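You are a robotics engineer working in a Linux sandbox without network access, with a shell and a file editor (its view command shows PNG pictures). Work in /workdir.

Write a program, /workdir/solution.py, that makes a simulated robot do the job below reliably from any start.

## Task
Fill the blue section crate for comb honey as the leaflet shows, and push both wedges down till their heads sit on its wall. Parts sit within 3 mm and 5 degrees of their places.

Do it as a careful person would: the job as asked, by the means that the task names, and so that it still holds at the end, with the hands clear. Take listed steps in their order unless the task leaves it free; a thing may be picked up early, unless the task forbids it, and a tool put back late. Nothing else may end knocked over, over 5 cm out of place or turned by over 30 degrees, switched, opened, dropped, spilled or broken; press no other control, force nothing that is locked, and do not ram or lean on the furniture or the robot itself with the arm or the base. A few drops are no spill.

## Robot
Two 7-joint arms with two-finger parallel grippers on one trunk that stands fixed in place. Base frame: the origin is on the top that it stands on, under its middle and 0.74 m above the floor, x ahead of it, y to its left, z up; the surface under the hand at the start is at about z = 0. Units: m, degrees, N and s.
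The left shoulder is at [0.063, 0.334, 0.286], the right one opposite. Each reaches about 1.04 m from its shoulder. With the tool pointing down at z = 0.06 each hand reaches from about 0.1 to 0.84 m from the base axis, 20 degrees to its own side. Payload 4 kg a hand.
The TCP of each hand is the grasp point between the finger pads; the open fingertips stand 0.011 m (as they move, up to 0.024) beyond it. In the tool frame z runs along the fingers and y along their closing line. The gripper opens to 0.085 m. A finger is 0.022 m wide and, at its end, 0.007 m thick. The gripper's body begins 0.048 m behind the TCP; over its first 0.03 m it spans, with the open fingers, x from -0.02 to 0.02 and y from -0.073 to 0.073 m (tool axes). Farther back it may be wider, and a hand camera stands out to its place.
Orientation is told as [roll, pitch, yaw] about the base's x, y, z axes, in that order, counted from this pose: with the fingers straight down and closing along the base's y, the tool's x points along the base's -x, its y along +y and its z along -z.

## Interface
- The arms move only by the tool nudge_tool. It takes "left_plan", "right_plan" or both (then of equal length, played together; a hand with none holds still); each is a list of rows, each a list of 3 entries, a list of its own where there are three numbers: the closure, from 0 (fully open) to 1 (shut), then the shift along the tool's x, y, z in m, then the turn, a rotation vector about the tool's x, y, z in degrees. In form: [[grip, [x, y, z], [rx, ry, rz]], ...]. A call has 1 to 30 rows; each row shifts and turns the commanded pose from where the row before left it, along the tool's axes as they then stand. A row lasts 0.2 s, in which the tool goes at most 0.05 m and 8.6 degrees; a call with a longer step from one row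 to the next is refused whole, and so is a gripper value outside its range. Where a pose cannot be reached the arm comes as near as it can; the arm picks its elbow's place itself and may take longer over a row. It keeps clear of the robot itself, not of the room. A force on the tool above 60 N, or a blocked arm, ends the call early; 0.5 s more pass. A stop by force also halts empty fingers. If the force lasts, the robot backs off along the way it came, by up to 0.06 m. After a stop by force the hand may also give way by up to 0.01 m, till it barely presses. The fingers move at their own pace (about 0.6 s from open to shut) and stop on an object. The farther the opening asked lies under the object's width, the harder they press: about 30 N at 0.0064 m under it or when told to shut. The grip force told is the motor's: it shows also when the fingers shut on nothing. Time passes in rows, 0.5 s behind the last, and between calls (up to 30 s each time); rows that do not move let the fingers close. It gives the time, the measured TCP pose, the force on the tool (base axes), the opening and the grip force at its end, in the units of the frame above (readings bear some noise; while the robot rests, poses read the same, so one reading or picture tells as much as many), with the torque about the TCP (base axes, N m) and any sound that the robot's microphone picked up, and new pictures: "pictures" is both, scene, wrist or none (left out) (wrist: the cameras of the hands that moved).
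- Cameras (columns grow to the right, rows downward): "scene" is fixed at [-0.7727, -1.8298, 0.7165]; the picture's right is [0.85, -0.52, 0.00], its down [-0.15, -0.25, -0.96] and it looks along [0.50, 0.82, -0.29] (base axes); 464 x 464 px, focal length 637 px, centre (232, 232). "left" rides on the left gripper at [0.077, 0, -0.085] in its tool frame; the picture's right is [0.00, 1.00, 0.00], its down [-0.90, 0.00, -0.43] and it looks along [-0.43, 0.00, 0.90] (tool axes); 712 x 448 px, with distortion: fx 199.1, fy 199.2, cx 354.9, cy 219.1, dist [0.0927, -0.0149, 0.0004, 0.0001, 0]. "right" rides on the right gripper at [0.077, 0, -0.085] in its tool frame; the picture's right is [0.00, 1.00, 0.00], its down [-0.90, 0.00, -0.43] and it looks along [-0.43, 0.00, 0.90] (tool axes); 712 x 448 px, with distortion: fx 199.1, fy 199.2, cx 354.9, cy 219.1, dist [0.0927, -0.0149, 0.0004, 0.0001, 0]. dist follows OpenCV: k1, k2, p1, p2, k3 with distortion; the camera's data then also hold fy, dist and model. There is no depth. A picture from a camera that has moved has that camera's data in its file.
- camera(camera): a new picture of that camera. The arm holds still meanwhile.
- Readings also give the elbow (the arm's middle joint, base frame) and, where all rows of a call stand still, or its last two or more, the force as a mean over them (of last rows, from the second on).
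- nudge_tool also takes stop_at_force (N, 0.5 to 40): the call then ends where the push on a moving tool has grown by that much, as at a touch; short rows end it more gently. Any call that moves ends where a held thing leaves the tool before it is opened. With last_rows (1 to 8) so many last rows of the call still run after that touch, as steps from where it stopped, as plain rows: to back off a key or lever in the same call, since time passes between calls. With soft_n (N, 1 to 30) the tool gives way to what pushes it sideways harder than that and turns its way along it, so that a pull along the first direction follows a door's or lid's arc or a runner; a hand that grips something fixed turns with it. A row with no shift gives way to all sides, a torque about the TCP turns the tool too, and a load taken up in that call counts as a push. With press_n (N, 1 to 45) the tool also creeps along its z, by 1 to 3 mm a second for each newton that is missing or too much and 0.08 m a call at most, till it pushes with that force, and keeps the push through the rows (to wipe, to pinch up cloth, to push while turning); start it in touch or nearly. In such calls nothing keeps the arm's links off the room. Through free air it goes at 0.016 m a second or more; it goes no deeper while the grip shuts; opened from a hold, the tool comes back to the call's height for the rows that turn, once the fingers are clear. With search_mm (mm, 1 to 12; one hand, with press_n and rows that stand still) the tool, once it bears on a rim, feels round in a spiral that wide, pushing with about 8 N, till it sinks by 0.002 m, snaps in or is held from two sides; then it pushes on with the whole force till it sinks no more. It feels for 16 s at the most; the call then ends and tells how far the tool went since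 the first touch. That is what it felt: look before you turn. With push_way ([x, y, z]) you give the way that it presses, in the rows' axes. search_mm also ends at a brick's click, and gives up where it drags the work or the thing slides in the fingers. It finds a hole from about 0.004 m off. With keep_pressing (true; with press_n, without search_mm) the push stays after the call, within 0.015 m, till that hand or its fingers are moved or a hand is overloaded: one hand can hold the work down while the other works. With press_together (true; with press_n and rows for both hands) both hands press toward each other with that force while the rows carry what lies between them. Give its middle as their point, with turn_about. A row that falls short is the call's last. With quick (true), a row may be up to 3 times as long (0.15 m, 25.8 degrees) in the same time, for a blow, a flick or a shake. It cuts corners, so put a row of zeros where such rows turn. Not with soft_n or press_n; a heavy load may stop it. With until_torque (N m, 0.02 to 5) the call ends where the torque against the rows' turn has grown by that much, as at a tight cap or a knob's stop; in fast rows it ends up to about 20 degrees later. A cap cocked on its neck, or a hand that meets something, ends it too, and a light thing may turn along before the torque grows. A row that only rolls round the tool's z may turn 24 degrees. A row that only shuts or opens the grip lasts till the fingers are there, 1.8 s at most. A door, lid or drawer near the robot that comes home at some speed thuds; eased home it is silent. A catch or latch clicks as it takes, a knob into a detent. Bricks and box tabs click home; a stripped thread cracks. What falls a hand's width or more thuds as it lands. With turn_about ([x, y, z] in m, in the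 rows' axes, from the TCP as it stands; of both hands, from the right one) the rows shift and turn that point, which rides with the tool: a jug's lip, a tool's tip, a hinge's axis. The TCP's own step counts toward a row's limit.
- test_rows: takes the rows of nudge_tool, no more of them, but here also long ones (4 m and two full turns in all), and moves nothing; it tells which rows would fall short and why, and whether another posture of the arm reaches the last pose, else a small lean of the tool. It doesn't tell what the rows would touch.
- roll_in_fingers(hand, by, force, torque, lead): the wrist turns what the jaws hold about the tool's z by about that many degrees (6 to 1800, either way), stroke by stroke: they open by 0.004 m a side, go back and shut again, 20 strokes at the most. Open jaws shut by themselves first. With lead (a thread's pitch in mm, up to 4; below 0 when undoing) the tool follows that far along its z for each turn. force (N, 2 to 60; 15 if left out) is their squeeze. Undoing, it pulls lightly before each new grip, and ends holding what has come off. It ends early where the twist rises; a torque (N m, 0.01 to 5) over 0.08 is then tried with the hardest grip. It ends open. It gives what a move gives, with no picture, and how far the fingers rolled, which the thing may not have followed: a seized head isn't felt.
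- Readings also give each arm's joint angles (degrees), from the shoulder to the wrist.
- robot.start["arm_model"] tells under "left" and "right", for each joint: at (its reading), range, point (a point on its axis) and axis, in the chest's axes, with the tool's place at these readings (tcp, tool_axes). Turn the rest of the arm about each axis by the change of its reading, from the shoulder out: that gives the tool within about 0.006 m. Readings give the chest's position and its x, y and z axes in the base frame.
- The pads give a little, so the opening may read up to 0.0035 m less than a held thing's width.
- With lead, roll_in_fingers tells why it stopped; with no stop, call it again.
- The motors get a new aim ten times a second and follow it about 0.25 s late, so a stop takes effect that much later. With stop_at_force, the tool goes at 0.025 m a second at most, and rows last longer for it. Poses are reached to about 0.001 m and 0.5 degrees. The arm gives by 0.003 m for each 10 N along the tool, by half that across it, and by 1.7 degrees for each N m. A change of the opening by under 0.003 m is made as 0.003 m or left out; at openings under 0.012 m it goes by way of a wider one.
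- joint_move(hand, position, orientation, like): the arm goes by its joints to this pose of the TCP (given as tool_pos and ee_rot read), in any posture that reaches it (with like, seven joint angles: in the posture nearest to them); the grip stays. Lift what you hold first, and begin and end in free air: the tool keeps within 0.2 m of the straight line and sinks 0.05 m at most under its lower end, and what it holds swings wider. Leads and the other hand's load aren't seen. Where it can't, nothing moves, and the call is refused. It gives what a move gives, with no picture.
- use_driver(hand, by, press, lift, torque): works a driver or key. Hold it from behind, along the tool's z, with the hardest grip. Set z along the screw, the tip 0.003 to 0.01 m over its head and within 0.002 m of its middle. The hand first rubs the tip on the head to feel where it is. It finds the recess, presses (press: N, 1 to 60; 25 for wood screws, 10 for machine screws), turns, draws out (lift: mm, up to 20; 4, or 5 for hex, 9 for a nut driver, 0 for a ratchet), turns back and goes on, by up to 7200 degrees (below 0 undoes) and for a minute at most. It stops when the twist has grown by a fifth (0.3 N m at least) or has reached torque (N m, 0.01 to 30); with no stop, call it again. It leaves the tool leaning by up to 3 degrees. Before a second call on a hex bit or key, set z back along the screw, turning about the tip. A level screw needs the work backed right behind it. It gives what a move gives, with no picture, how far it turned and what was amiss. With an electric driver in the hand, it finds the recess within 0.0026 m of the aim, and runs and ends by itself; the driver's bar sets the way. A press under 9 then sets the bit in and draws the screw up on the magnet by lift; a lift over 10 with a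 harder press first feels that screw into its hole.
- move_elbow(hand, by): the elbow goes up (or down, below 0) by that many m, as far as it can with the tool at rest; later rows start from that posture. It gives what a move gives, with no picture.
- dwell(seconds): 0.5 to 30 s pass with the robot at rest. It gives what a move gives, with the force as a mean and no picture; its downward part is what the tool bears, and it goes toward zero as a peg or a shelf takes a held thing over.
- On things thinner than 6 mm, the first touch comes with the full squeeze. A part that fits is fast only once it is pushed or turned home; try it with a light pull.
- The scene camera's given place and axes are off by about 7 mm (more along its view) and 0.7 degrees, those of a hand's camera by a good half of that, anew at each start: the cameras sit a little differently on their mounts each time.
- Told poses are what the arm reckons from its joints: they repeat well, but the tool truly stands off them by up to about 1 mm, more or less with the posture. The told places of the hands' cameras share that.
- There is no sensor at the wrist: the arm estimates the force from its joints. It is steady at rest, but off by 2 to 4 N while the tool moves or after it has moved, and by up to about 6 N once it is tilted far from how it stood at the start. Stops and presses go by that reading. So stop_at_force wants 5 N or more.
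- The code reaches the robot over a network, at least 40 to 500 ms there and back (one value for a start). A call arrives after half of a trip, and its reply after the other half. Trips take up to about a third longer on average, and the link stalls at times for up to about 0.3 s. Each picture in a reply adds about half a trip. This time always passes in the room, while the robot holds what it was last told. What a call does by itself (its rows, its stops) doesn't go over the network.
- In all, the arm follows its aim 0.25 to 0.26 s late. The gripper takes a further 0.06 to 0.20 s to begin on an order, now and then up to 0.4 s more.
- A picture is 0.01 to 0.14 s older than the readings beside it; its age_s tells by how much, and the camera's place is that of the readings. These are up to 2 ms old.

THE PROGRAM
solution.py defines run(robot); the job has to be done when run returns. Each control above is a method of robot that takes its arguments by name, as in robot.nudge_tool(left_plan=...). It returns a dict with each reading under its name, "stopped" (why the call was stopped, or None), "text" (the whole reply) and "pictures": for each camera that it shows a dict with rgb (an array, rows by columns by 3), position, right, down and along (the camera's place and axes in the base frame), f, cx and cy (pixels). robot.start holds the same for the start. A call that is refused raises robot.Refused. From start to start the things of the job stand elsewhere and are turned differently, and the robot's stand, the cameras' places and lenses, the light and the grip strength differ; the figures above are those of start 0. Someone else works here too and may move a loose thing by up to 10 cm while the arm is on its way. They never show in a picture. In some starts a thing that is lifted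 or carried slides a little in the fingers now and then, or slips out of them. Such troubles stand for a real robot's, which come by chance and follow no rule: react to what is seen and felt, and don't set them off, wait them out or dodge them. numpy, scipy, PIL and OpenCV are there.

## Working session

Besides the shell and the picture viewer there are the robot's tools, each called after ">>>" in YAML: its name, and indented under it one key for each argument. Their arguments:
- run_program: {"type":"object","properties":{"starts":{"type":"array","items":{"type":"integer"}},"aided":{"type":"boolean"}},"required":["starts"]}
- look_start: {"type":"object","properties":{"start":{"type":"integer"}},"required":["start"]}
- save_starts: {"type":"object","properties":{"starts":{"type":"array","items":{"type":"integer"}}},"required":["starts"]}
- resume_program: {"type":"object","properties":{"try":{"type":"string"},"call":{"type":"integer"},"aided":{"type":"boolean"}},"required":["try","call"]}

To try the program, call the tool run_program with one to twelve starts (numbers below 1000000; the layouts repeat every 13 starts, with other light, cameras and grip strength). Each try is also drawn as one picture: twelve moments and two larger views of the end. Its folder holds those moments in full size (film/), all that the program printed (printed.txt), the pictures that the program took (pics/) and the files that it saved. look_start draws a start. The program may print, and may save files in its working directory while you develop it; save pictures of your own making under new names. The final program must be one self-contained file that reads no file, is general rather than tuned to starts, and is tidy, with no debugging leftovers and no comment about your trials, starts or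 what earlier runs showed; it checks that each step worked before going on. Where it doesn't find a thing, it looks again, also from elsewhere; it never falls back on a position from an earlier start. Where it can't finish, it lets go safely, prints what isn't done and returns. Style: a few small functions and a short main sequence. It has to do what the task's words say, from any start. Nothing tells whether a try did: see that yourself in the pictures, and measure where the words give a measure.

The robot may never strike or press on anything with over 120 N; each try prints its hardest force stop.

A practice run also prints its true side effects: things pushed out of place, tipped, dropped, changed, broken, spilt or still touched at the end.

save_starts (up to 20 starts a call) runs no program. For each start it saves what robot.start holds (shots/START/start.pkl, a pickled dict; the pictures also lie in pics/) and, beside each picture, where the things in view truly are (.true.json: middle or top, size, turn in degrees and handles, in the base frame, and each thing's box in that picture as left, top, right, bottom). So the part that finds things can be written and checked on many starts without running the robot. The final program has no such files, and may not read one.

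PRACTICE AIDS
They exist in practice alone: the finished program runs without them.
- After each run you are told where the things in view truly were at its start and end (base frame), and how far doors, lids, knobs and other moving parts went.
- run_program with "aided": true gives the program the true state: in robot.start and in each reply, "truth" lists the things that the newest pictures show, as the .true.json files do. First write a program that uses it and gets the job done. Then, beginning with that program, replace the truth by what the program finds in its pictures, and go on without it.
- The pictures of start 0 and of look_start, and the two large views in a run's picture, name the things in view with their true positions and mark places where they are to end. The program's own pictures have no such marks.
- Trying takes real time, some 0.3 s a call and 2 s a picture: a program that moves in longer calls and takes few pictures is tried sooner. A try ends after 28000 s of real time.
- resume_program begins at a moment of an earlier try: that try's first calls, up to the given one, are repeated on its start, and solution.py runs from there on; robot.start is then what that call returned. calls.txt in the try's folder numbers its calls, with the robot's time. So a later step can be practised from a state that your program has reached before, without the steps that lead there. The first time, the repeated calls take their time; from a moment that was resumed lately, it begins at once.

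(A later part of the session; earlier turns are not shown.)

View /workdir/pics/wr.png

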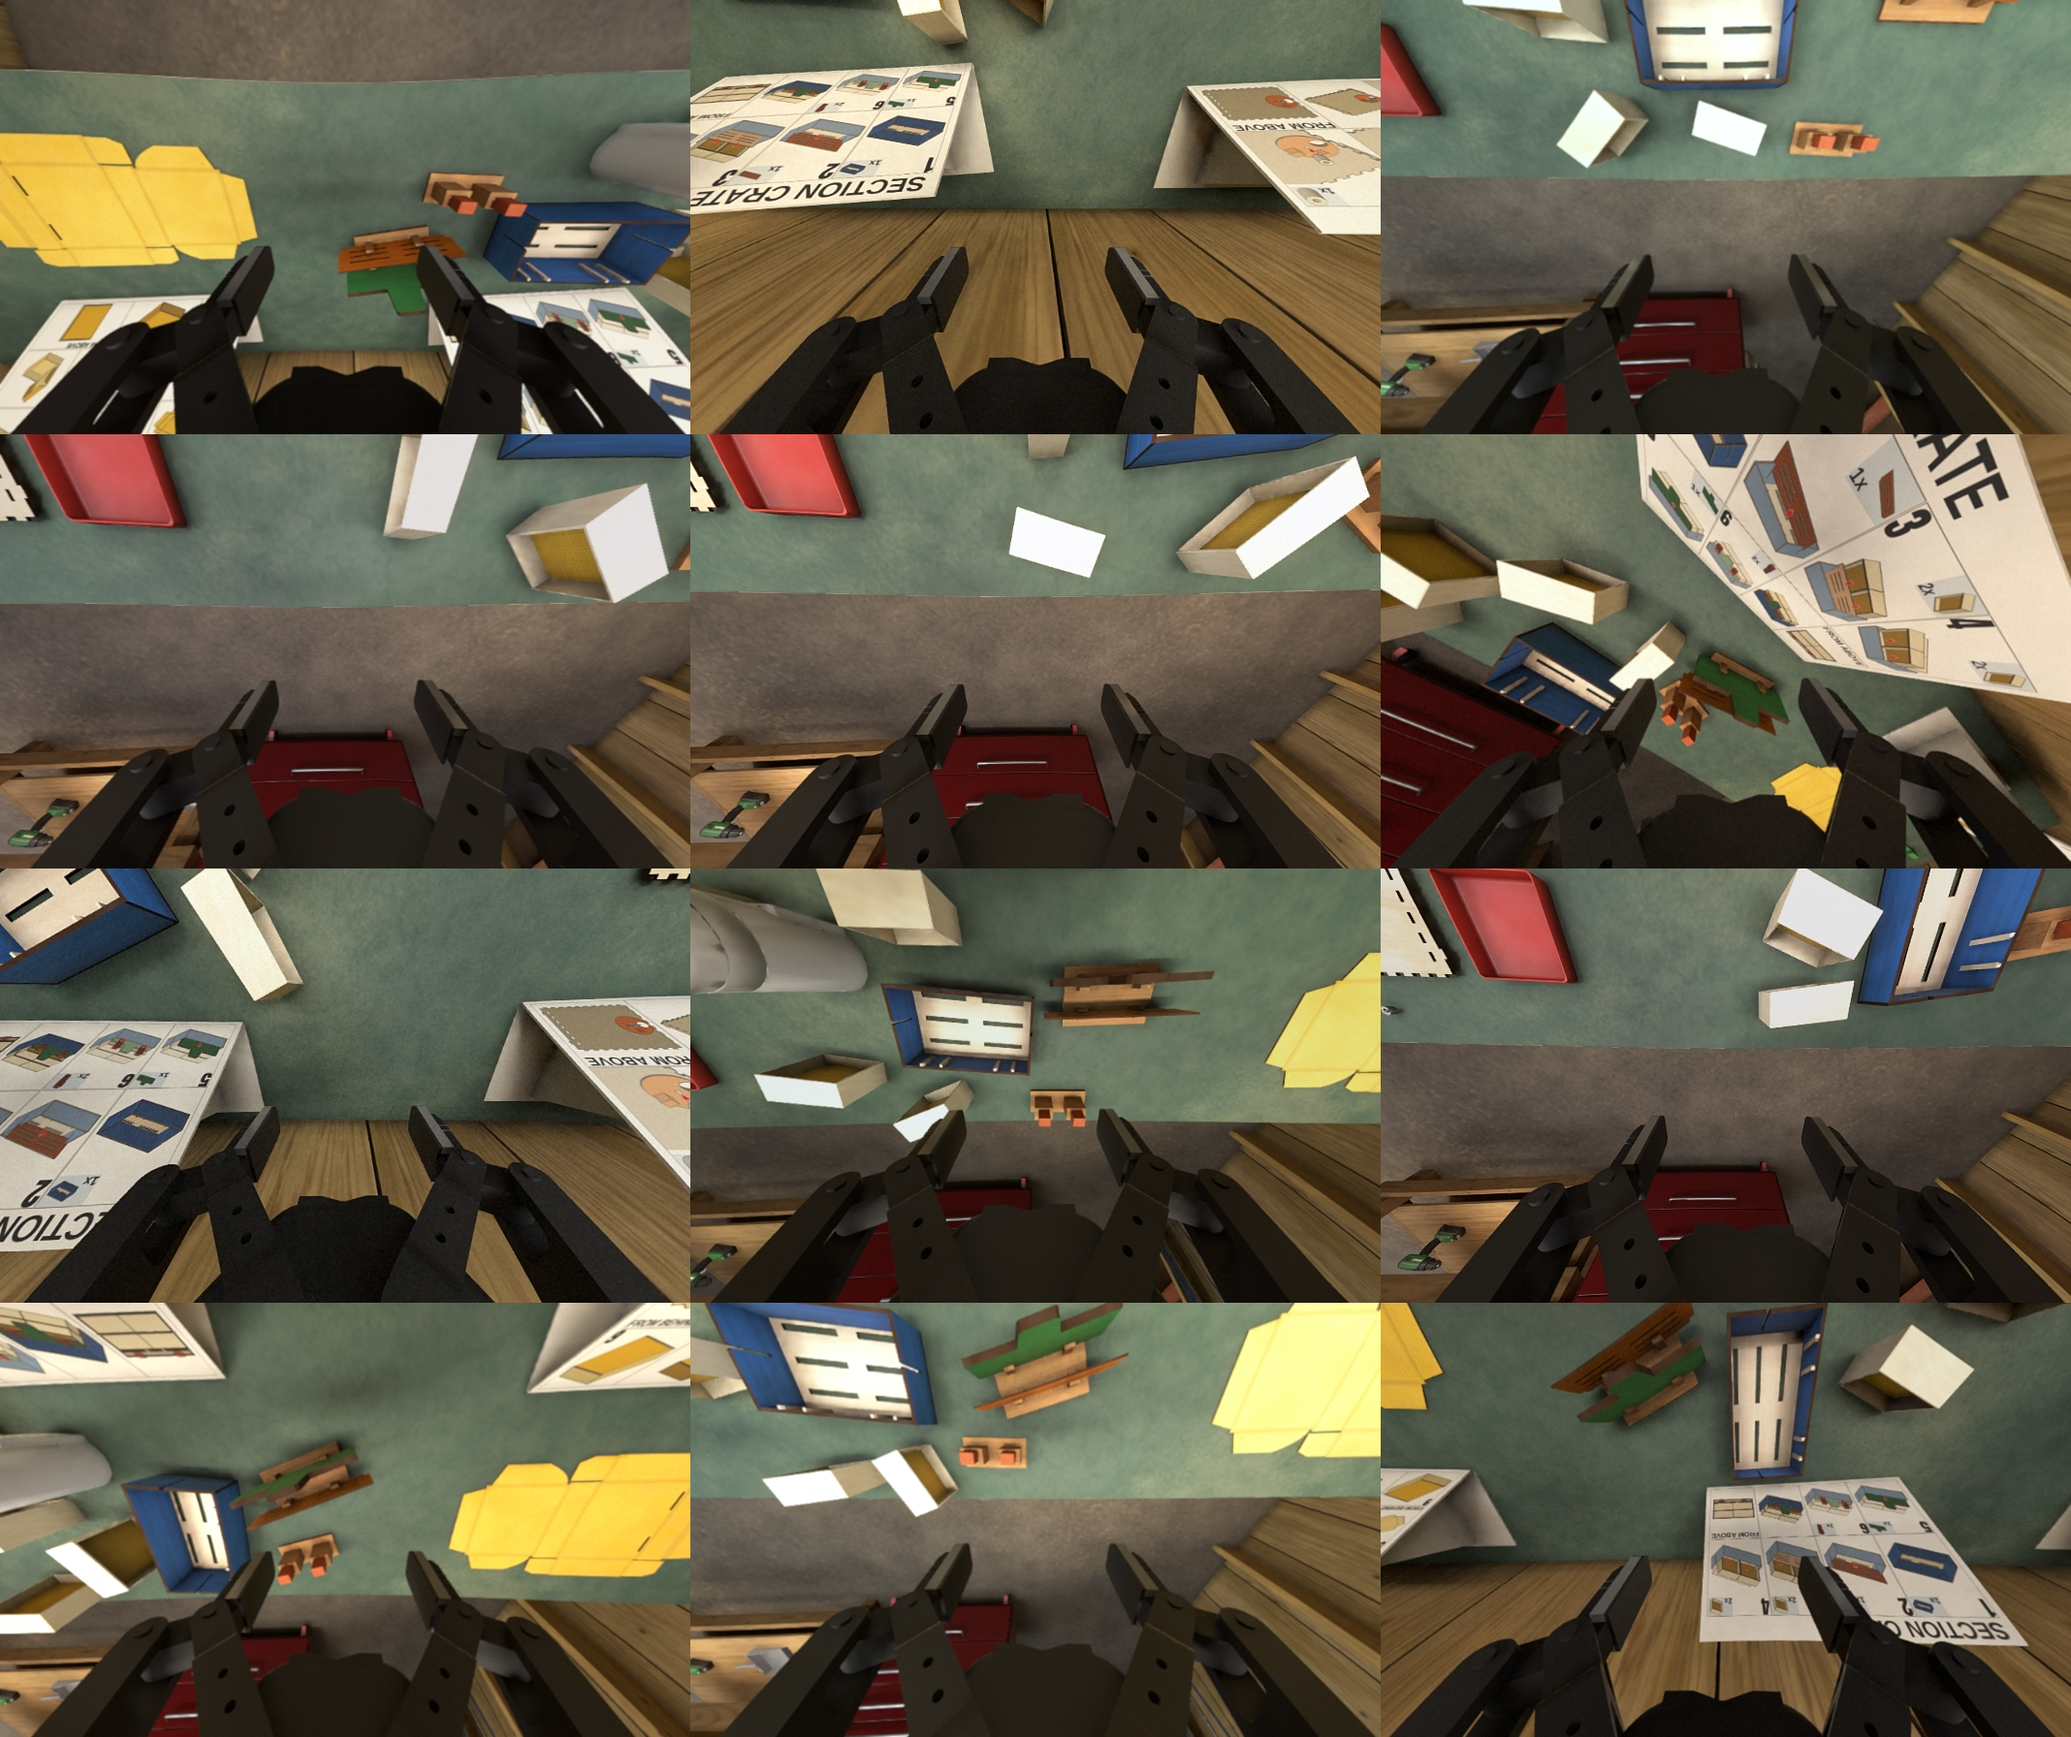

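```bash
cd /workdir; ls -R runs | head -30; python3 -c "
import cv2
im=cv2.imread('runs/002_start1/pics/000_scene.png'); cv2.imwrite('pics/t.png',cv2.resize(im,None,fx=3,fy=3,interpolation=cv2.INTER_CUBIC))"
```

```text
runs:
002_start1

runs/002_start1:
pics

runs/002_start1/pics:
000_left.json
000_left.png
000_right.json
000_right.png
000_scene.json
000_scene.png
```

View /workdir/pics/t.png

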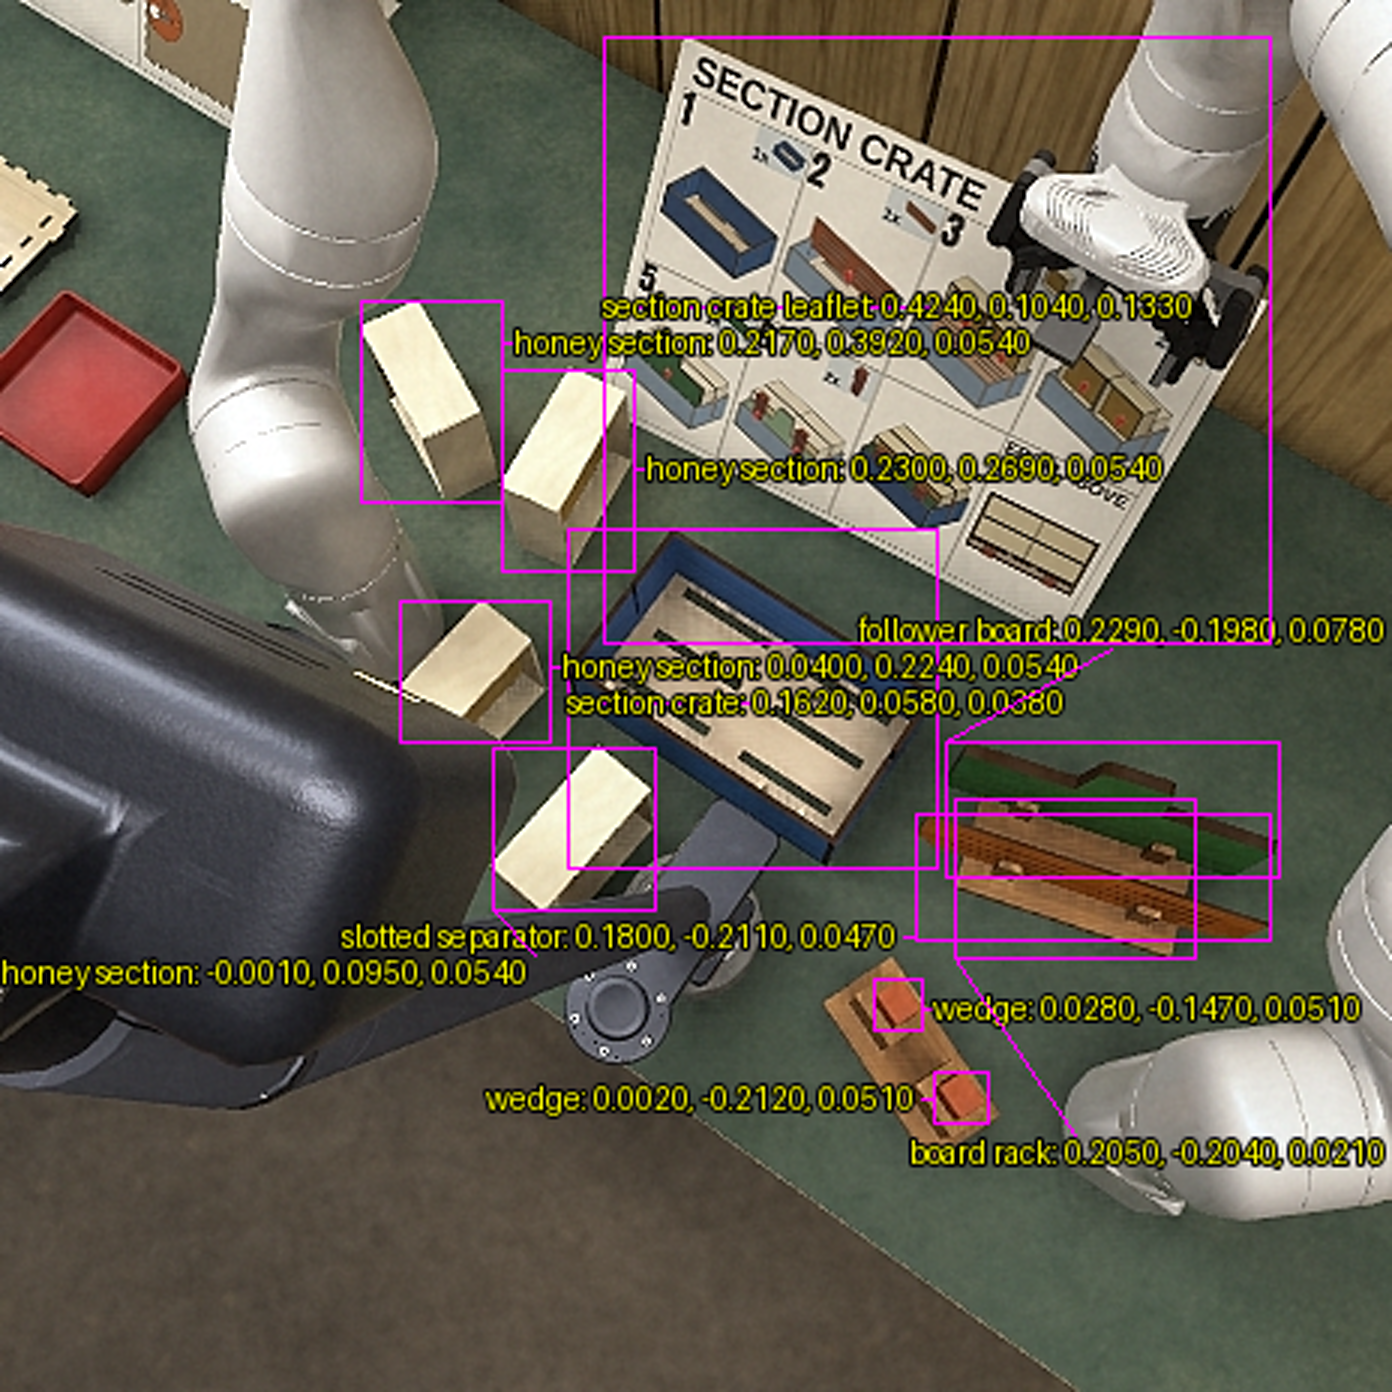

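```bash
cd /workdir; mkdir -p dev; cat > dev/base0.py <<'E'
import numpy as np, cv2, pickle, json
from scipy.spatial.transform import Rotation as Rot
R0=np.diag([-1.,1,-1])
def ori(yaw,pitch=0,roll=0):
    # pitch/roll about the yawed axes
    return Rot.from_euler('xyz',[roll,pitch,yaw],degrees=True).as_matrix()@R0
class Bot:
    def __init__(s,robot):
        s.r=robot; s.last=robot.start; s.grip={'left':0.,'right':0.}; s.n=0
    def pose(s,h):
        e=s.last[h+'_ee_rot']
        return np.array(s.last[h+'_tool_pos']),ori(e[2],e[1],e[0])
    def rows(s,h,p,R,step=0.04,turn=8.0,grip=None):
        p0,Ra=s.pose(h)
        rv=Rot.from_matrix(Ra.T@R).as_rotvec()
        n=int(max(1,np.ceil(np.linalg.norm(p-p0)/step),np.ceil(np.degrees(np.linalg.norm(rv))/turn)))
        out=[];Rc=Ra
        g=s.grip[h] if grip is None else grip
        s.grip[h]=g
        for i in range(n):
            out.append([g,(Rc.T@(p-p0)/n).tolist(),np.degrees(rv/n).tolist()])
            Rc=Rc@Rot.from_rotvec(rv/n).as_matrix()
        return out
    def go(s,h,p,R,step=0.04,grip=None,pictures='none',**k):
        p=np.array(p,float)
        rows=s.rows(h,p,R,step,grip=grip)
        for i in range(0,len(rows),30):
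            s.last=s.r.nudge_tool(**{h+'_plan':rows[i:i+30]},pictures=pictures if i+30>=len(rows) else 'none',**k)
            if s.last['stopped']: break
        q,Rq=s.pose(h)
        print(h,'go',np.round(p,4),'err',np.round((q-p)*1000,1),np.round(np.degrees(Rot.from_matrix(Rq@R.T).as_rotvec()),1),'F',s.last[h+'_ft_force'],'w',s.last[h+'_gripper_width'],s.last[h+'_finger_force'],'J',s.last[h+'_joint angles'],s.last['stopped'],'t',s.last['time'])
        return s.last
    def shot(s,h,name):
        r=s.r.camera(camera=h)
        pickle.dump({k:v for k,v in r.items()},open(f'{name}.pkl','wb'))
        return r
    def look(s,h,target,dist,yaw,tilt,name):
        """camera axis through target, tilt from straight down"""
        R=ori(yaw,-(tilt-25.6))
        al=R@np.array([-0.432,0,0.902])
        c=np.array(target)-al*dist
        p=c-R@np.array([0.077,0,-0.085])
        s.go(h,p,R)
        return s.shot(h,name)
E
cat dev/base0.py > solution.py; cat >> solution.py <<'E'
def run(robot):
    b=Bot(robot)
    print(robot.start['truth'])
    h='right'
    L=np.array([0.514,-0.385,0.133])
    r=b.look(h,L,0.27,3,50,'l0')
    print(r.keys()); print(r['text'])
    for i,(dy,dz) in enumerate([(0.11,0.05),(-0.1,0.05),(-0.1,-0.05),(0.11,-0.05)]):
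        b.look(h,L+[dz*0.73+0.0,dy,dz-0.0]+np.array([0.03,0,0.04]),0.17,3,50,f'l{i+1}')
    b.go(h,[0.35,-0.48,0.3],ori(0))
    C=np.array([0.275,-0.481,0.04])
    b.look(h,C+[0.04,0,0],0.2,0,10,'c0')
    print(robot.test_rows(right_plan=[[0,[0.2,0,0],[0,0,0]],[0,[0.1,0,0],[0,0,0]],[0,[0,0.1,0],[0,0,0]]]))
    b.go(h,[0.3,-0.48,0.25],ori(0))
    b.go(h,[0.3,-0.48,0.25],ori(90))
    b.look(h,C+[0,0.05,0],0.2,90,35,'c1')
    b.go(h,[0.3,-0.48,0.25],ori(0))
    b.go(h,[0.3,-0.48,0.25],ori(-90))
    b.look(h,C+[0,-0.05,0],0.2,-90,35,'c2')
E
```

```text
(no output)
```

>>> run_program:
  starts: [12]
  aided: true

```text
start 12: the program ran to its end; ended at 33 s after 22 calls; force stops 0; side effects: none; picture: runs/003_start12/film.png
truly, at the start (base frame, m): section crate middle [0.275, -0.481, 0.038], turned -177.0 degrees; slotted separator middle [0.199, -0.71, 0.047], turned -63.0 degrees; honey section middle [0.004, -0.205, 0.054], turned -132.0 degrees; honey section middle [0.032, -0.501, 0.054], turned -33.0 degrees; honey section middle [0.132, -0.161, 0.054], turned -102.0 degrees; honey section middle [0.238, -0.29, 0.054], turned -116.0 degrees; follower board middle [0.244, -0.687, 0.078], turned -63.0 degrees; wedge middle [0.053, -0.675, 0.051], turned -93.0 degrees; wedge middle [0.049, -0.745, 0.051], turned -93.0 degrees; section crate leaflet middle [0.514, -0.385, 0.133], turned -87.0 degrees; board rack middle [0.222, -0.698, 0.021], turned -63.0 degrees
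truly, at the end (base frame, m): section crate middle [0.275, -0.481, 0.038], turned -177.0 degrees; slotted separator middle [0.199, -0.71, 0.047], turned -63.0 degrees; honey section middle [0.004, -0.205, 0.054], turned -132.0 degrees; honey section middle [0.032, -0.501, 0.054], turned -33.0 degrees; honey section middle [0.132, -0.161, 0.054], turned -102.0 degrees; honey section middle [0.238, -0.29, 0.054], turned -116.0 degrees; follower board middle [0.244, -0.687, 0.078], turned -63.0 degrees; wedge middle [0.053, -0.675, 0.051], turned -93.0 degrees; wedge middle [0.049, -0.745, 0.051], turned -93.0 degrees; board rack middle [0.222, -0.698, 0.021], turned -63.0 degrees; section crate leaflet middle [0.514, -0.385, 0.133], turned -87.0 degrees; wedge rack middle [0.049, -0.71, 0.03], turned -93.0 degrees
47], 'size': [0.236, 0.003, 0.074], 'yaw': -63.0, 'tilt': 0, 'foot_top_z': [0.01, 0.084]}, {'name': 'honey section', 'centre': [0.004, -0.205, 0.054], 'size': [0.108, 0.048, 0.108], 'yaw': -132.0, 'tilt': 0, 'foot_top_z': [0.0, 0.108]}, {'name': 'honey section', 'centre': [0.032, -0.501, 0.054], 'size': [0.108, 0.048, 0.108], 'yaw': -33.0, 'tilt': 0, 'foot_top_z': [0.0, 0.108]}, {'name': 'honey section', 'centre': [0.132, -0.161, 0.054], 'size': [0.108, 0.048, 0.108], 'yaw': -102.0, 'tilt': 0, 'foot_top_z': [0.0, 0.108]}, {'name': 'honey section', 'centre': [0.238, -0.29, 0.054], 'size': [0.108, 0.048, 0.108], 'yaw': -116.0, 'tilt': 0, 'foot_top_z': [0.0, 0.108]}, {'name': 'follower board', 'centre': [0.244, -0.687, 0.078], 'size': [0.216, 0.01, 0.135], 'yaw': -63.0, 'tilt': 0, 'foot_top_z': [0.01, 0.145]}, {'name': 'wedge', 'centre': [0.053, -0.675, 0.051], 'size': [0.024, 0.02, 0.082], 'yaw': -93.0, 'tilt': 0, 'foot_top_z': [0.01, 0.092]}, {'name': 'wedge',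 'centre': [0.049, -0.745, 0.051], 'size': [0.024, 0.02, 0.082], 'yaw': -93.0, 'tilt': 0, 'foot_top_z': [0.01, 0.092]}, {'name': 'section crate leaflet', 'centre': [0.514, -0.385, 0.133], 'size': [0.42, 0.193, 0.265], 'yaw': -87.0, 'tilt': 0, 'foot_top_z': [0.0, 0.265]}, {'name': 'board rack', 'centre': [0.222, -0.698, 0.021], 'size': [0.16, 0.1, 0.042], 'yaw': -63.0, 'tilt': 0, 'foot_top_z': [0.0, 0.042]}, {'name': 'wedge rack', 'centre': [0.049, -0.71, 0.03], 'size': [0.13, 0.06, 0.06], 'yaw': -93.0, 'tilt': 0, 'foot_top_z': [0.0, 0.06]}], 'pictures': {}}
right go [ 0.3  -0.48  0.25] err [0.3 0.6 0.5] [-0.3  0.1 -0.3] F [0.4, 1.5, -1.1] w 0.0853 0.1 J [26.0, -1.4, 57.7, 118.6, 1.7, 62.1, -149.4] None t 18.6
right go [ 0.3  -0.48  0.25] err [ 0.1 -0.2  0.3] [ 0.2 -0.2  0.2] F [1.0, 1.0, 0.6] w 0.0853 0.1 J [25.2, -1.2, 57.9, 118.5, 0.9, 62.1, -57.5] None t 21.6
right go [ 0.275  -0.4559  0.1326] err [-0.2 -0.3 -0.1] [-0.1  0.2  0.1] F [0.7, 1.4, -0.9] w 0.0853 0.0 J [6.1, 18.8, 57.0, 132.9, -29.3, 48.3, -17.4] None t 23.1
right go [ 0.3  -0.48  0.25] err [-1.2  0.  -0.6] [-0.1 -0.1 -0.3] F [-2.1, 2.0, -1.4] w 0.0853 0.0 J [49.1, 23.4, 107.3, 119.2, -23.9, 69.7, -112.0] None t 27.2
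right go [ 0.3  -0.48  0.25] err [ 0.  -0.1 -0.3] [ 0.   0.  -0.1] F [-1.1, 2.4, -0.3] w 0.0853 0.1 J [29.8, 53.6, 123.3, 118.7, -42.6, 95.9, -167.2] None t 30.4
right go [ 0.275  -0.5061  0.1326] err [ 1.9  0.6 -0.7] [0.4 0.  0.4] F [-1.5, 2.3, 0.7] w 0.0853 0.1 J [26.9, 63.5, 114.1, 137.4, -58.9, 77.2, -154.2] None t 32.6
```

```bash
cd /workdir; ls -R runs/003_start12; cat runs/003_start12/calls.txt; cut -c1-600 runs/003_start12/printed.txt; cat > dev/mont.py <<'E'
import sys,pickle,cv2,numpy as np
def load(f):
    if f.endswith('.pkl'):
        d=pickle.load(open(f,'rb')); p=list(d['pictures'].values())[0] if 'pictures' in d else d
        return p['rgb'][...,::-1].copy()
    return cv2.imread(f)
if __name__=='__main__':
    out=sys.argv[1]; cols=int(sys.argv[2]); sc=float(sys.argv[3]); 
    ims=[]
    for f in sys.argv[4:]:
        im=load(f)
        if sc<0: im=im[::-1,::-1].copy()
        im=cv2.resize(im,None,fx=abs(sc),fy=abs(sc),interpolation=cv2.INTER_CUBIC if abs(sc)>1 else cv2.INTER_AREA)
        cv2.putText(im,f.split('/')[-1],(3,14),0,0.5,(255,0,255),1); ims.append(im)
    H=max(i.shape[0] for i in ims);W=max(i.shape[1] for i in ims)
    ims=[np.pad(i,((0,H-i.shape[0]),(0,W-i.shape[1]),(0,0))) for i in ims]
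    while len(ims)%cols: ims.append(np.zeros_like(ims[0]))
    cv2.imwrite(out,np.vstack([np.hstack(ims[i:i+cols]) for i in range(0,len(ims),cols)]))
E
python3 dev/mont.py pics/t.png 2 -1.45 runs/003_start12/l[1-4].pkl
```

```text
runs/003_start12:
c0.pkl
c1.pkl
c2.pkl
calls.txt
film
film.png
l0.pkl
l1.pkl
l2.pkl
l3.pkl
l4.pkl
pics
printed.txt
solution.py

runs/003_start12/film:
00_0s.png
01_6s.png
02_6s.png
03_12s.png
04_12s.png
05_17s.png
06_17s.png
07_23s.png
08_23s.png
09_30s.png
10_30s.png
11_33s.png

runs/003_start12/pics:
000_left.json
000_left.png
000_right.json
000_right.png
000_scene.json
000_scene.png
002_right.json
002_right.png
004_right.json
004_right.png
007_right.json
007_right.png
009_right.json
009_right.png
012_right.json
012_right.png
015_right.json
015_right.png
022_right.json
022_right.png
027_right.json
027_right.png
1 1.9 s nudge_tool
2 2.1 s camera
3 4.2 s nudge_tool
4 4.3 s camera
5 6.3 s nudge_tool
6 6.5 s camera
7 8.8 s nudge_tool
8 9.0 s camera
9 11.7 s nudge_tool
10 11.9 s camera
11 14.2 s nudge_tool
12 16.7 s nudge_tool
13 16.9 s camera
14 17.1 s test_rows
15 18.6 s nudge_tool
16 21.6 s nudge_tool
17 23.1 s nudge_tool
18 23.3 s camera
19 27.2 s nudge_tool
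20 30.4 s nudge_tool
21 32.6 s nudge_tool
22 32.8 s camera
[{'name': 'section crate', 'centre': [0.275, -0.481, 0.038], 'size': [0.228, 0.133, 0.075], 'yaw': -177.0, 'tilt': 0, 'foot_top_z': [0.0, 0.075]}, {'name': 'slotted separator', 'centre': [0.199, -0.71, 0.047], 'size': [0.236, 0.003, 0.074], 'yaw': -63.0, 'tilt': 0, 'foot_top_z': [0.01, 0.084]}, {'name': 'honey section', 'centre': [0.004, -0.205, 0.054], 'size': [0.108, 0.048, 0.108], 'yaw': -132.0, 'tilt': 0, 'foot_top_z': [0.0, 0.108]}, {'name': 'honey section', 'centre': [0.032, -0.501, 0.054], 'size': [0.108, 0.048, 0.108], 'yaw': -33.0, 'tilt': 0, 'foot_top_z': [0.0, 0.108]}, {'name': 'hon
right go [ 0.4125 -0.3903  0.261 ] err [-0.6  0.1  0.2] [-0.1 -0.  -0. ] F [0.8, 1.5, 1.0] w 0.0853 0.1 J [-7.7, -5.1, 8.3, 126.1, -11.8, 36.4, -152.7] None t 1.9
dict_keys(['stopped', 'text', 'taken', 'truth', 'pictures'])
taken
right go [ 0.5555 -0.2763  0.2867] err [0.8 1.1 0.7] [-0.1  0.1 -0.1] F [-1.8, 1.5, 0.9] w 0.0853 0.0 J [31.3, 12.2, 29.3, 103.2, -8.2, 42.0, -176.0] None t 4.2
right go [ 0.5555 -0.4863  0.2867] err [ 1.1 -0.6 -1.3] [ 0.2  0.  -0. ] F [0.5, 1.2, 0.6] w 0.0853 0.1 J [-1.0, 16.7, 30.5, 98.1, -28.4, 49.4, -132.8] None t 6.3
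right go [ 0.4825 -0.4863  0.1867] err [ 0.6 -0.5  0.4] [ 0.  -0.1  0.3] F [1.8, 2.0, 1.4] w 0.0853 0.0 J [-9.4, 16.4, 24.7, 119.7, -42.3, 31.6, -110.8] None t 8.8
right go [ 0.4825 -0.2763  0.1867] err [-0.3 -0.7  0.2] [ 0.  -0.  -0.2] F [0.4, 2.6, 0.8] w 0.0853 0.0 J [38.6, 12.4, 35.3, 126.4, -18.1, 19.8, -166.9] None t 11.7
right go [ 0.35 -0.48  0.3 ] err [-0.2  0.4 -1. ] [ 0.2  0.1 -0.1] F [1.1, 1.2, -0.7] w 0.0853 0.0 J [20.1, 3.9, 51.7, 105.5, -3.4, 72.3, -147.6] None t 14.2
right go [ 0.3316 -0.481   0.1344] err [ 0.7 -0.8  0.5] [-0.1 -0.1  0.2] F [-0.6, 1.4, -1.1] w 0.0853 0.0 J [11.8, 31.0, 49.6, 114.7, -16.5, 58.2, -133.4] None t 16.7
{'stopped': None, 'text': "right hand would fall short: row 3 (row 3: the arm would meet the robot's body; short by 0.1 m and 0.0 degrees; no clear posture reaches the last pose from here)", 'right hand would fall short': "row 3 (row 3: the arm would meet the robot's body; short by 0.1 m and 0.0 degrees; no clear posture reaches the last pose from here)", 'truth': [{'name': 'section crate', 'centre': [0.275, -0.481, 0.038], 'size': [0.228, 0.133, 0.075], 'yaw': -177.0, 'tilt': 0, 'foot_top_z': [0.0, 0.075]}, {'name': 'slotted separator', 'centre': [0.199, -0.71, 0.047], 'size': [0.236, 0.003, 
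right go [ 0.3  -0.48  0.25] err [0.3 0.6 0.5] [-0.3  0.1 -0.3] F [0.4, 1.5, -1.1] w 0.0853 0.1 J [26.0, -1.4, 57.7, 118.6, 1.7, 62.1, -149.4] None t 18.6
right go [ 0.3  -0.48  0.25] err [ 0.1 -0.2  0.3] [ 0.2 -0.2  0.2] F [1.0, 1.0, 0.6] w 0.0853 0.1 J [25.2, -1.2, 57.9, 118.5, 0.9, 62.1, -57.5] None t 21.6
right go [ 0.275  -0.4559  0.1326] err [-0.2 -0.3 -0.1] [-0.1  0.2  0.1] F [0.7, 1.4, -0.9] w 0.0853 0.0 J [6.1, 18.8, 57.0, 132.9, -29.3, 48.3, -17.4] None t 23.1
right go [ 0.3  -0.48  0.25] err [-1.2  0.  -0.6] [-0.1 -0.1 -0.3] F [-2.1, 2.0, -1.4] w 0.0853 0.0 J [49.1, 23.4, 107.3, 119.2, -23.9, 69.7, -112.0] None t 27.2
right go [ 0.3  -0.48  0.25] err [ 0.  -0.1 -0.3] [ 0.   0.  -0.1] F [-1.1, 2.4, -0.3] w 0.0853 0.1 J [29.8, 53.6, 123.3, 118.7, -42.6, 95.9, -167.2] None t 30.4
right go [ 0.275  -0.5061  0.1326] err [ 1.9  0.6 -0.7] [0.4 0.  0.4] F [-1.5, 2.3, 0.7] w 0.0853 0.1 J [26.9, 63.5, 114.1, 137.4, -58.9, 77.2, -154.2] None t 32.6
```

View /workdir/pics/t.png

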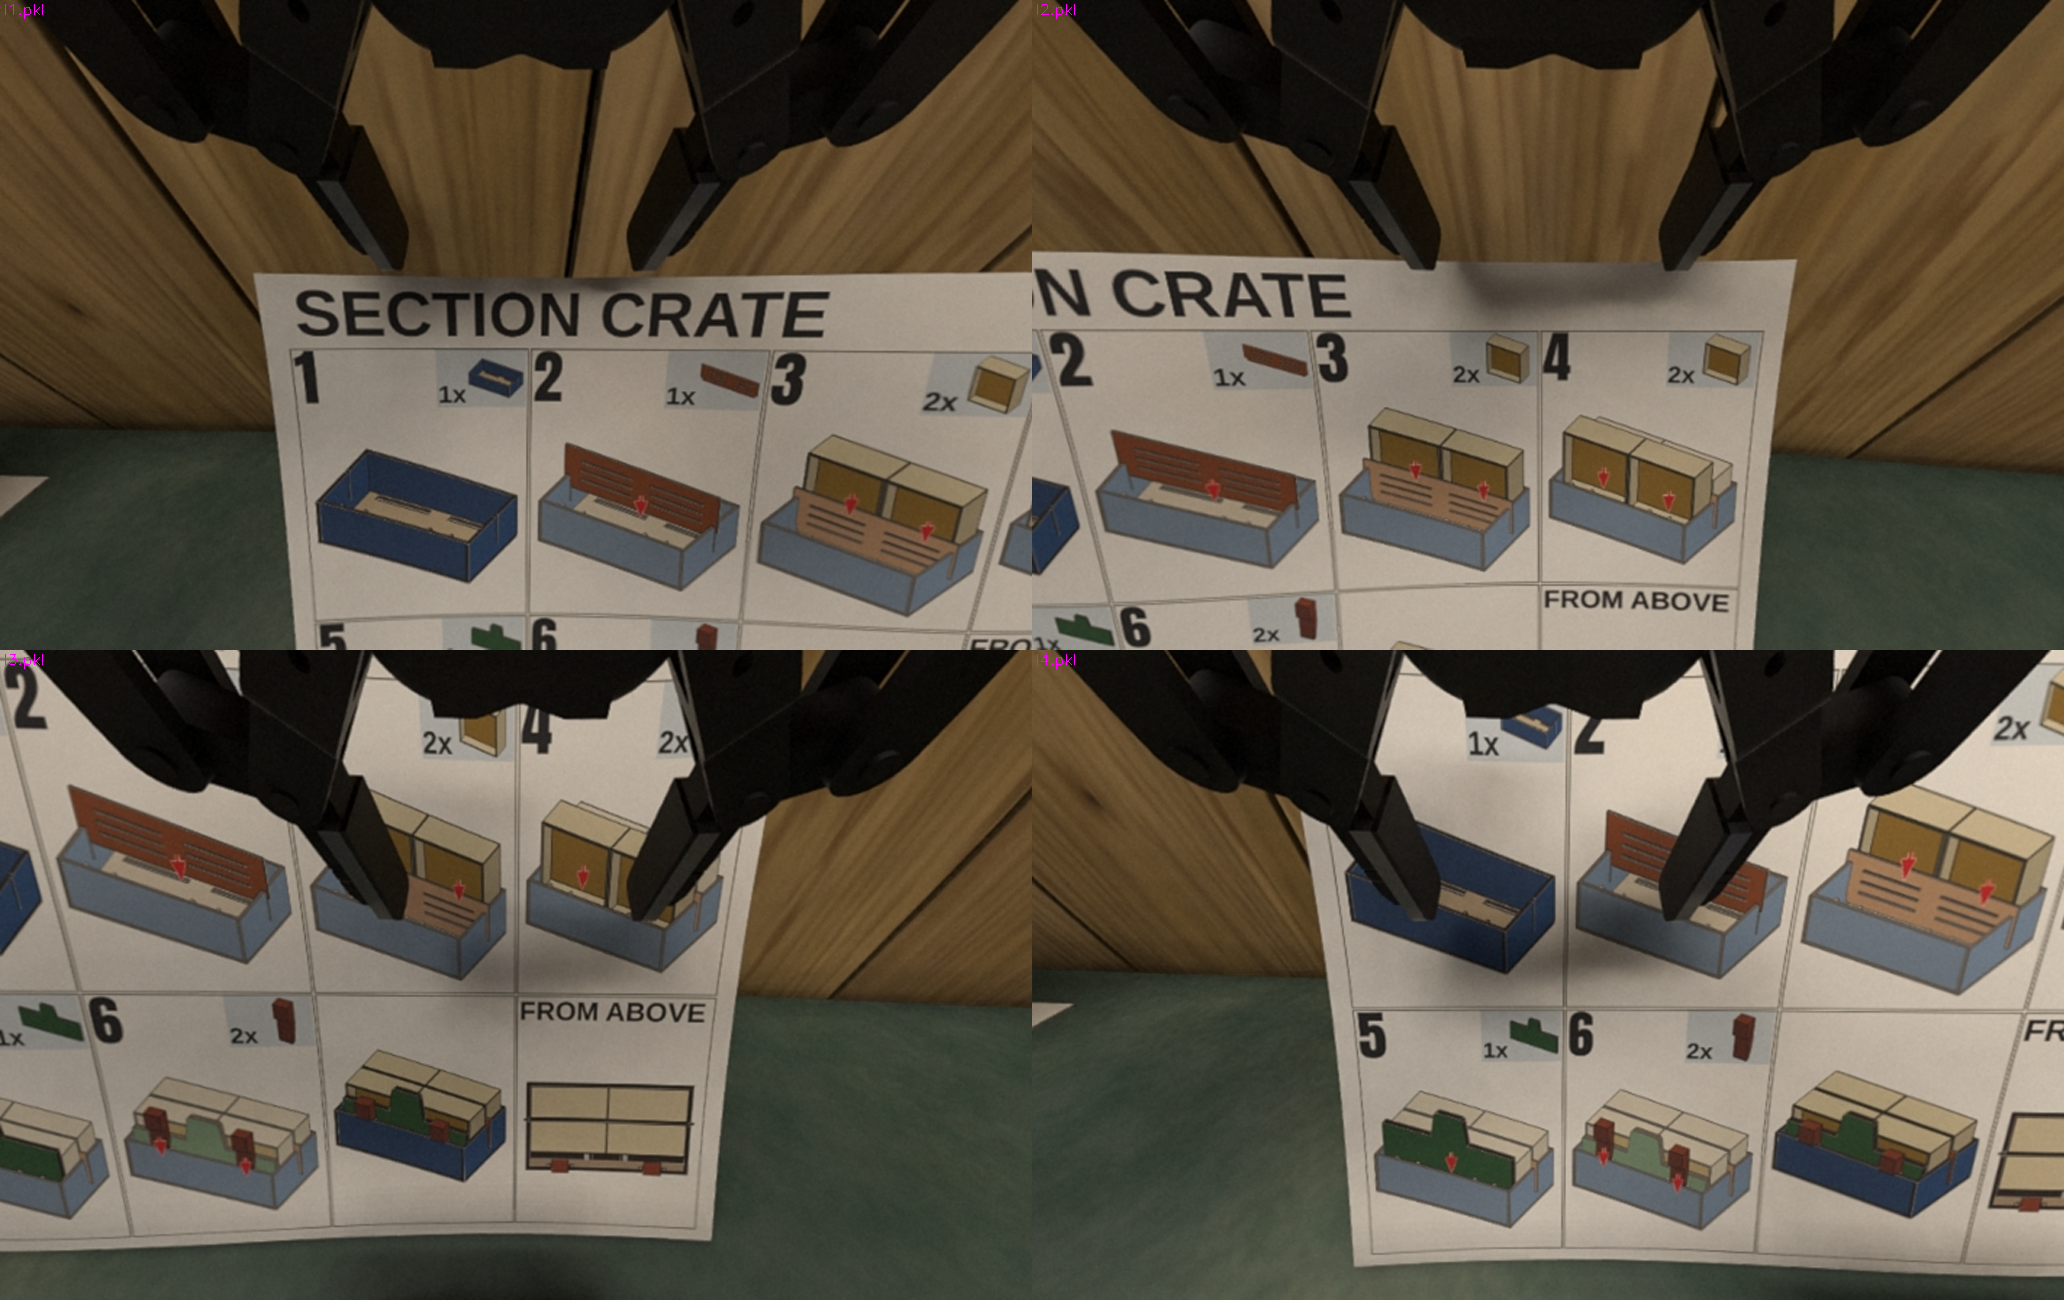

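```bash
cd /workdir; python3 dev/mont.py pics/t.png 2 1.45 runs/003_start12/c[0-2].pkl runs/003_start12/l0.pkl; python3 -c "
import cv2,sys
sys.path.insert(0,'dev')
from mont import load
a=load('runs/003_start12/l3.pkl')[::-1,::-1]
cv2.imwrite('pics/t2.png',cv2.resize(a[235:400,60:500],None,fx=4,fy=4,interpolation=cv2.INTER_CUBIC))"
```

```text
(no output)
```

View /workdir/pics/t.png

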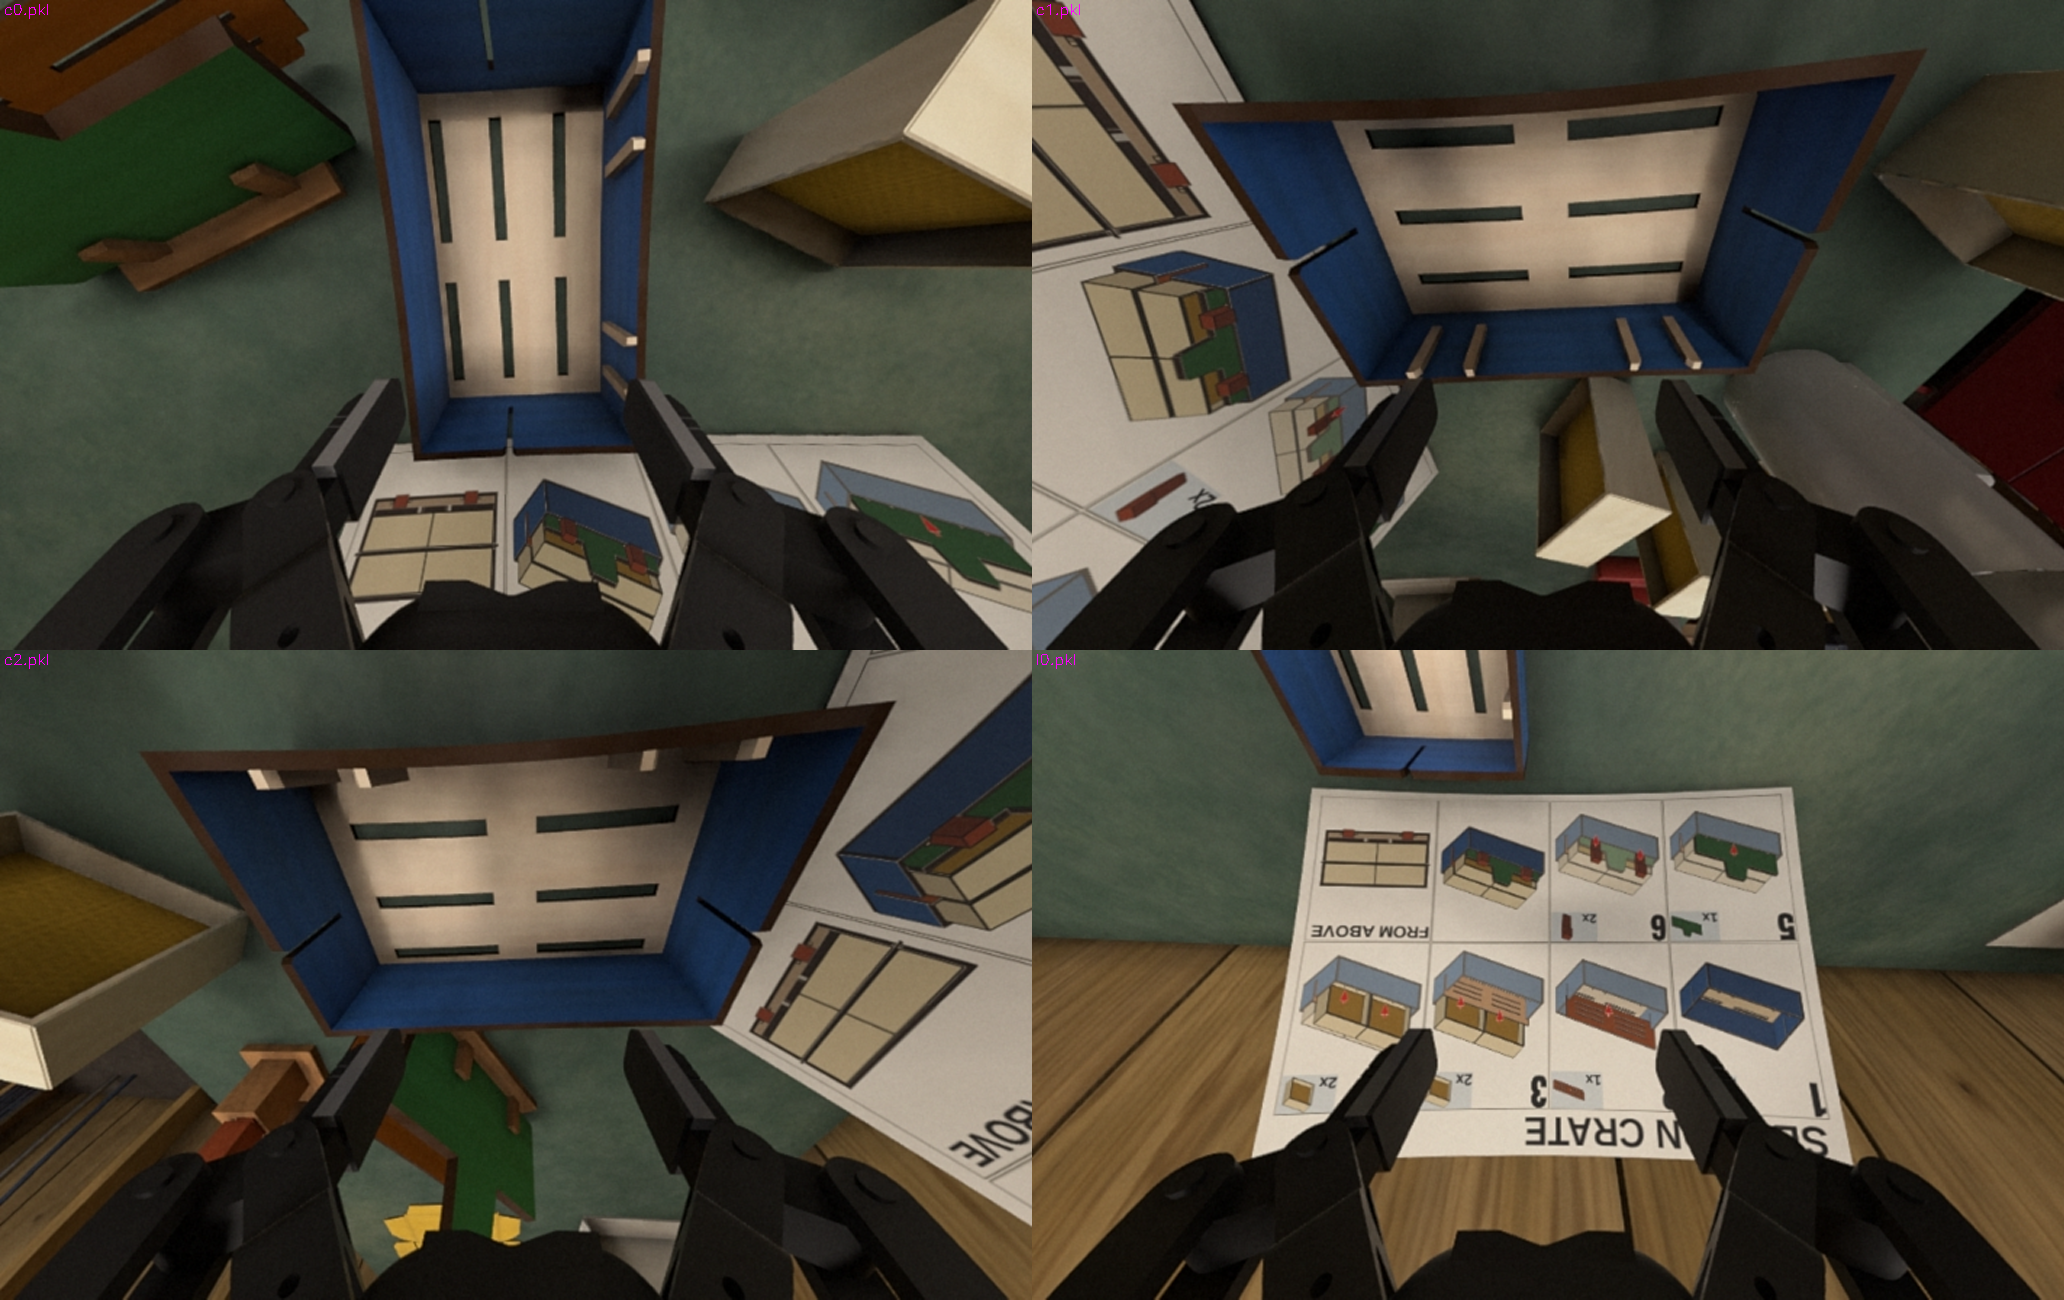

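View /workdir/pics/t2.png

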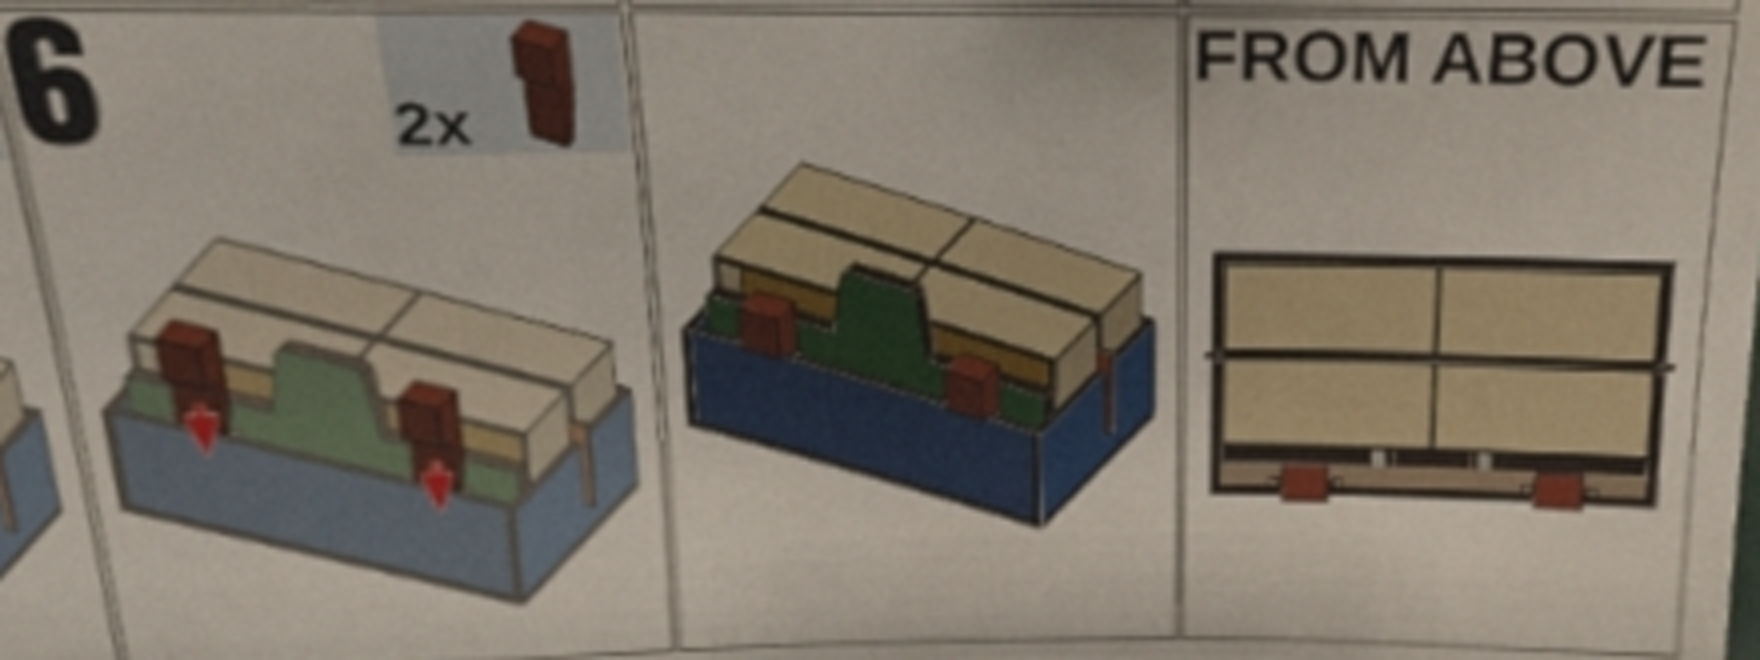

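>>> save_starts:
  starts: [13,14,15,20,25,26,33,46]

```text
shots/13: start.pkl, pics/000_scene.true.json, pics/000_right.true.json, pics/000_left.true.json
shots/14: start.pkl, pics/000_scene.true.json, pics/000_right.true.json, pics/000_left.true.json
shots/15: start.pkl, pics/000_scene.true.json, pics/000_right.true.json, pics/000_left.true.json
shots/20: start.pkl, pics/000_scene.true.json, pics/000_right.true.json, pics/000_left.true.json
shots/25: start.pkl, pics/000_scene.true.json, pics/000_right.true.json, pics/000_left.true.json
shots/26: start.pkl, pics/000_scene.true.json, pics/000_right.true.json, pics/000_left.true.json
shots/33: start.pkl, pics/000_scene.true.json, pics/000_right.true.json, pics/000_left.true.json
shots/46: start.pkl, pics/000_scene.true.json, pics/000_right.true.json, pics/000_left.true.json
```

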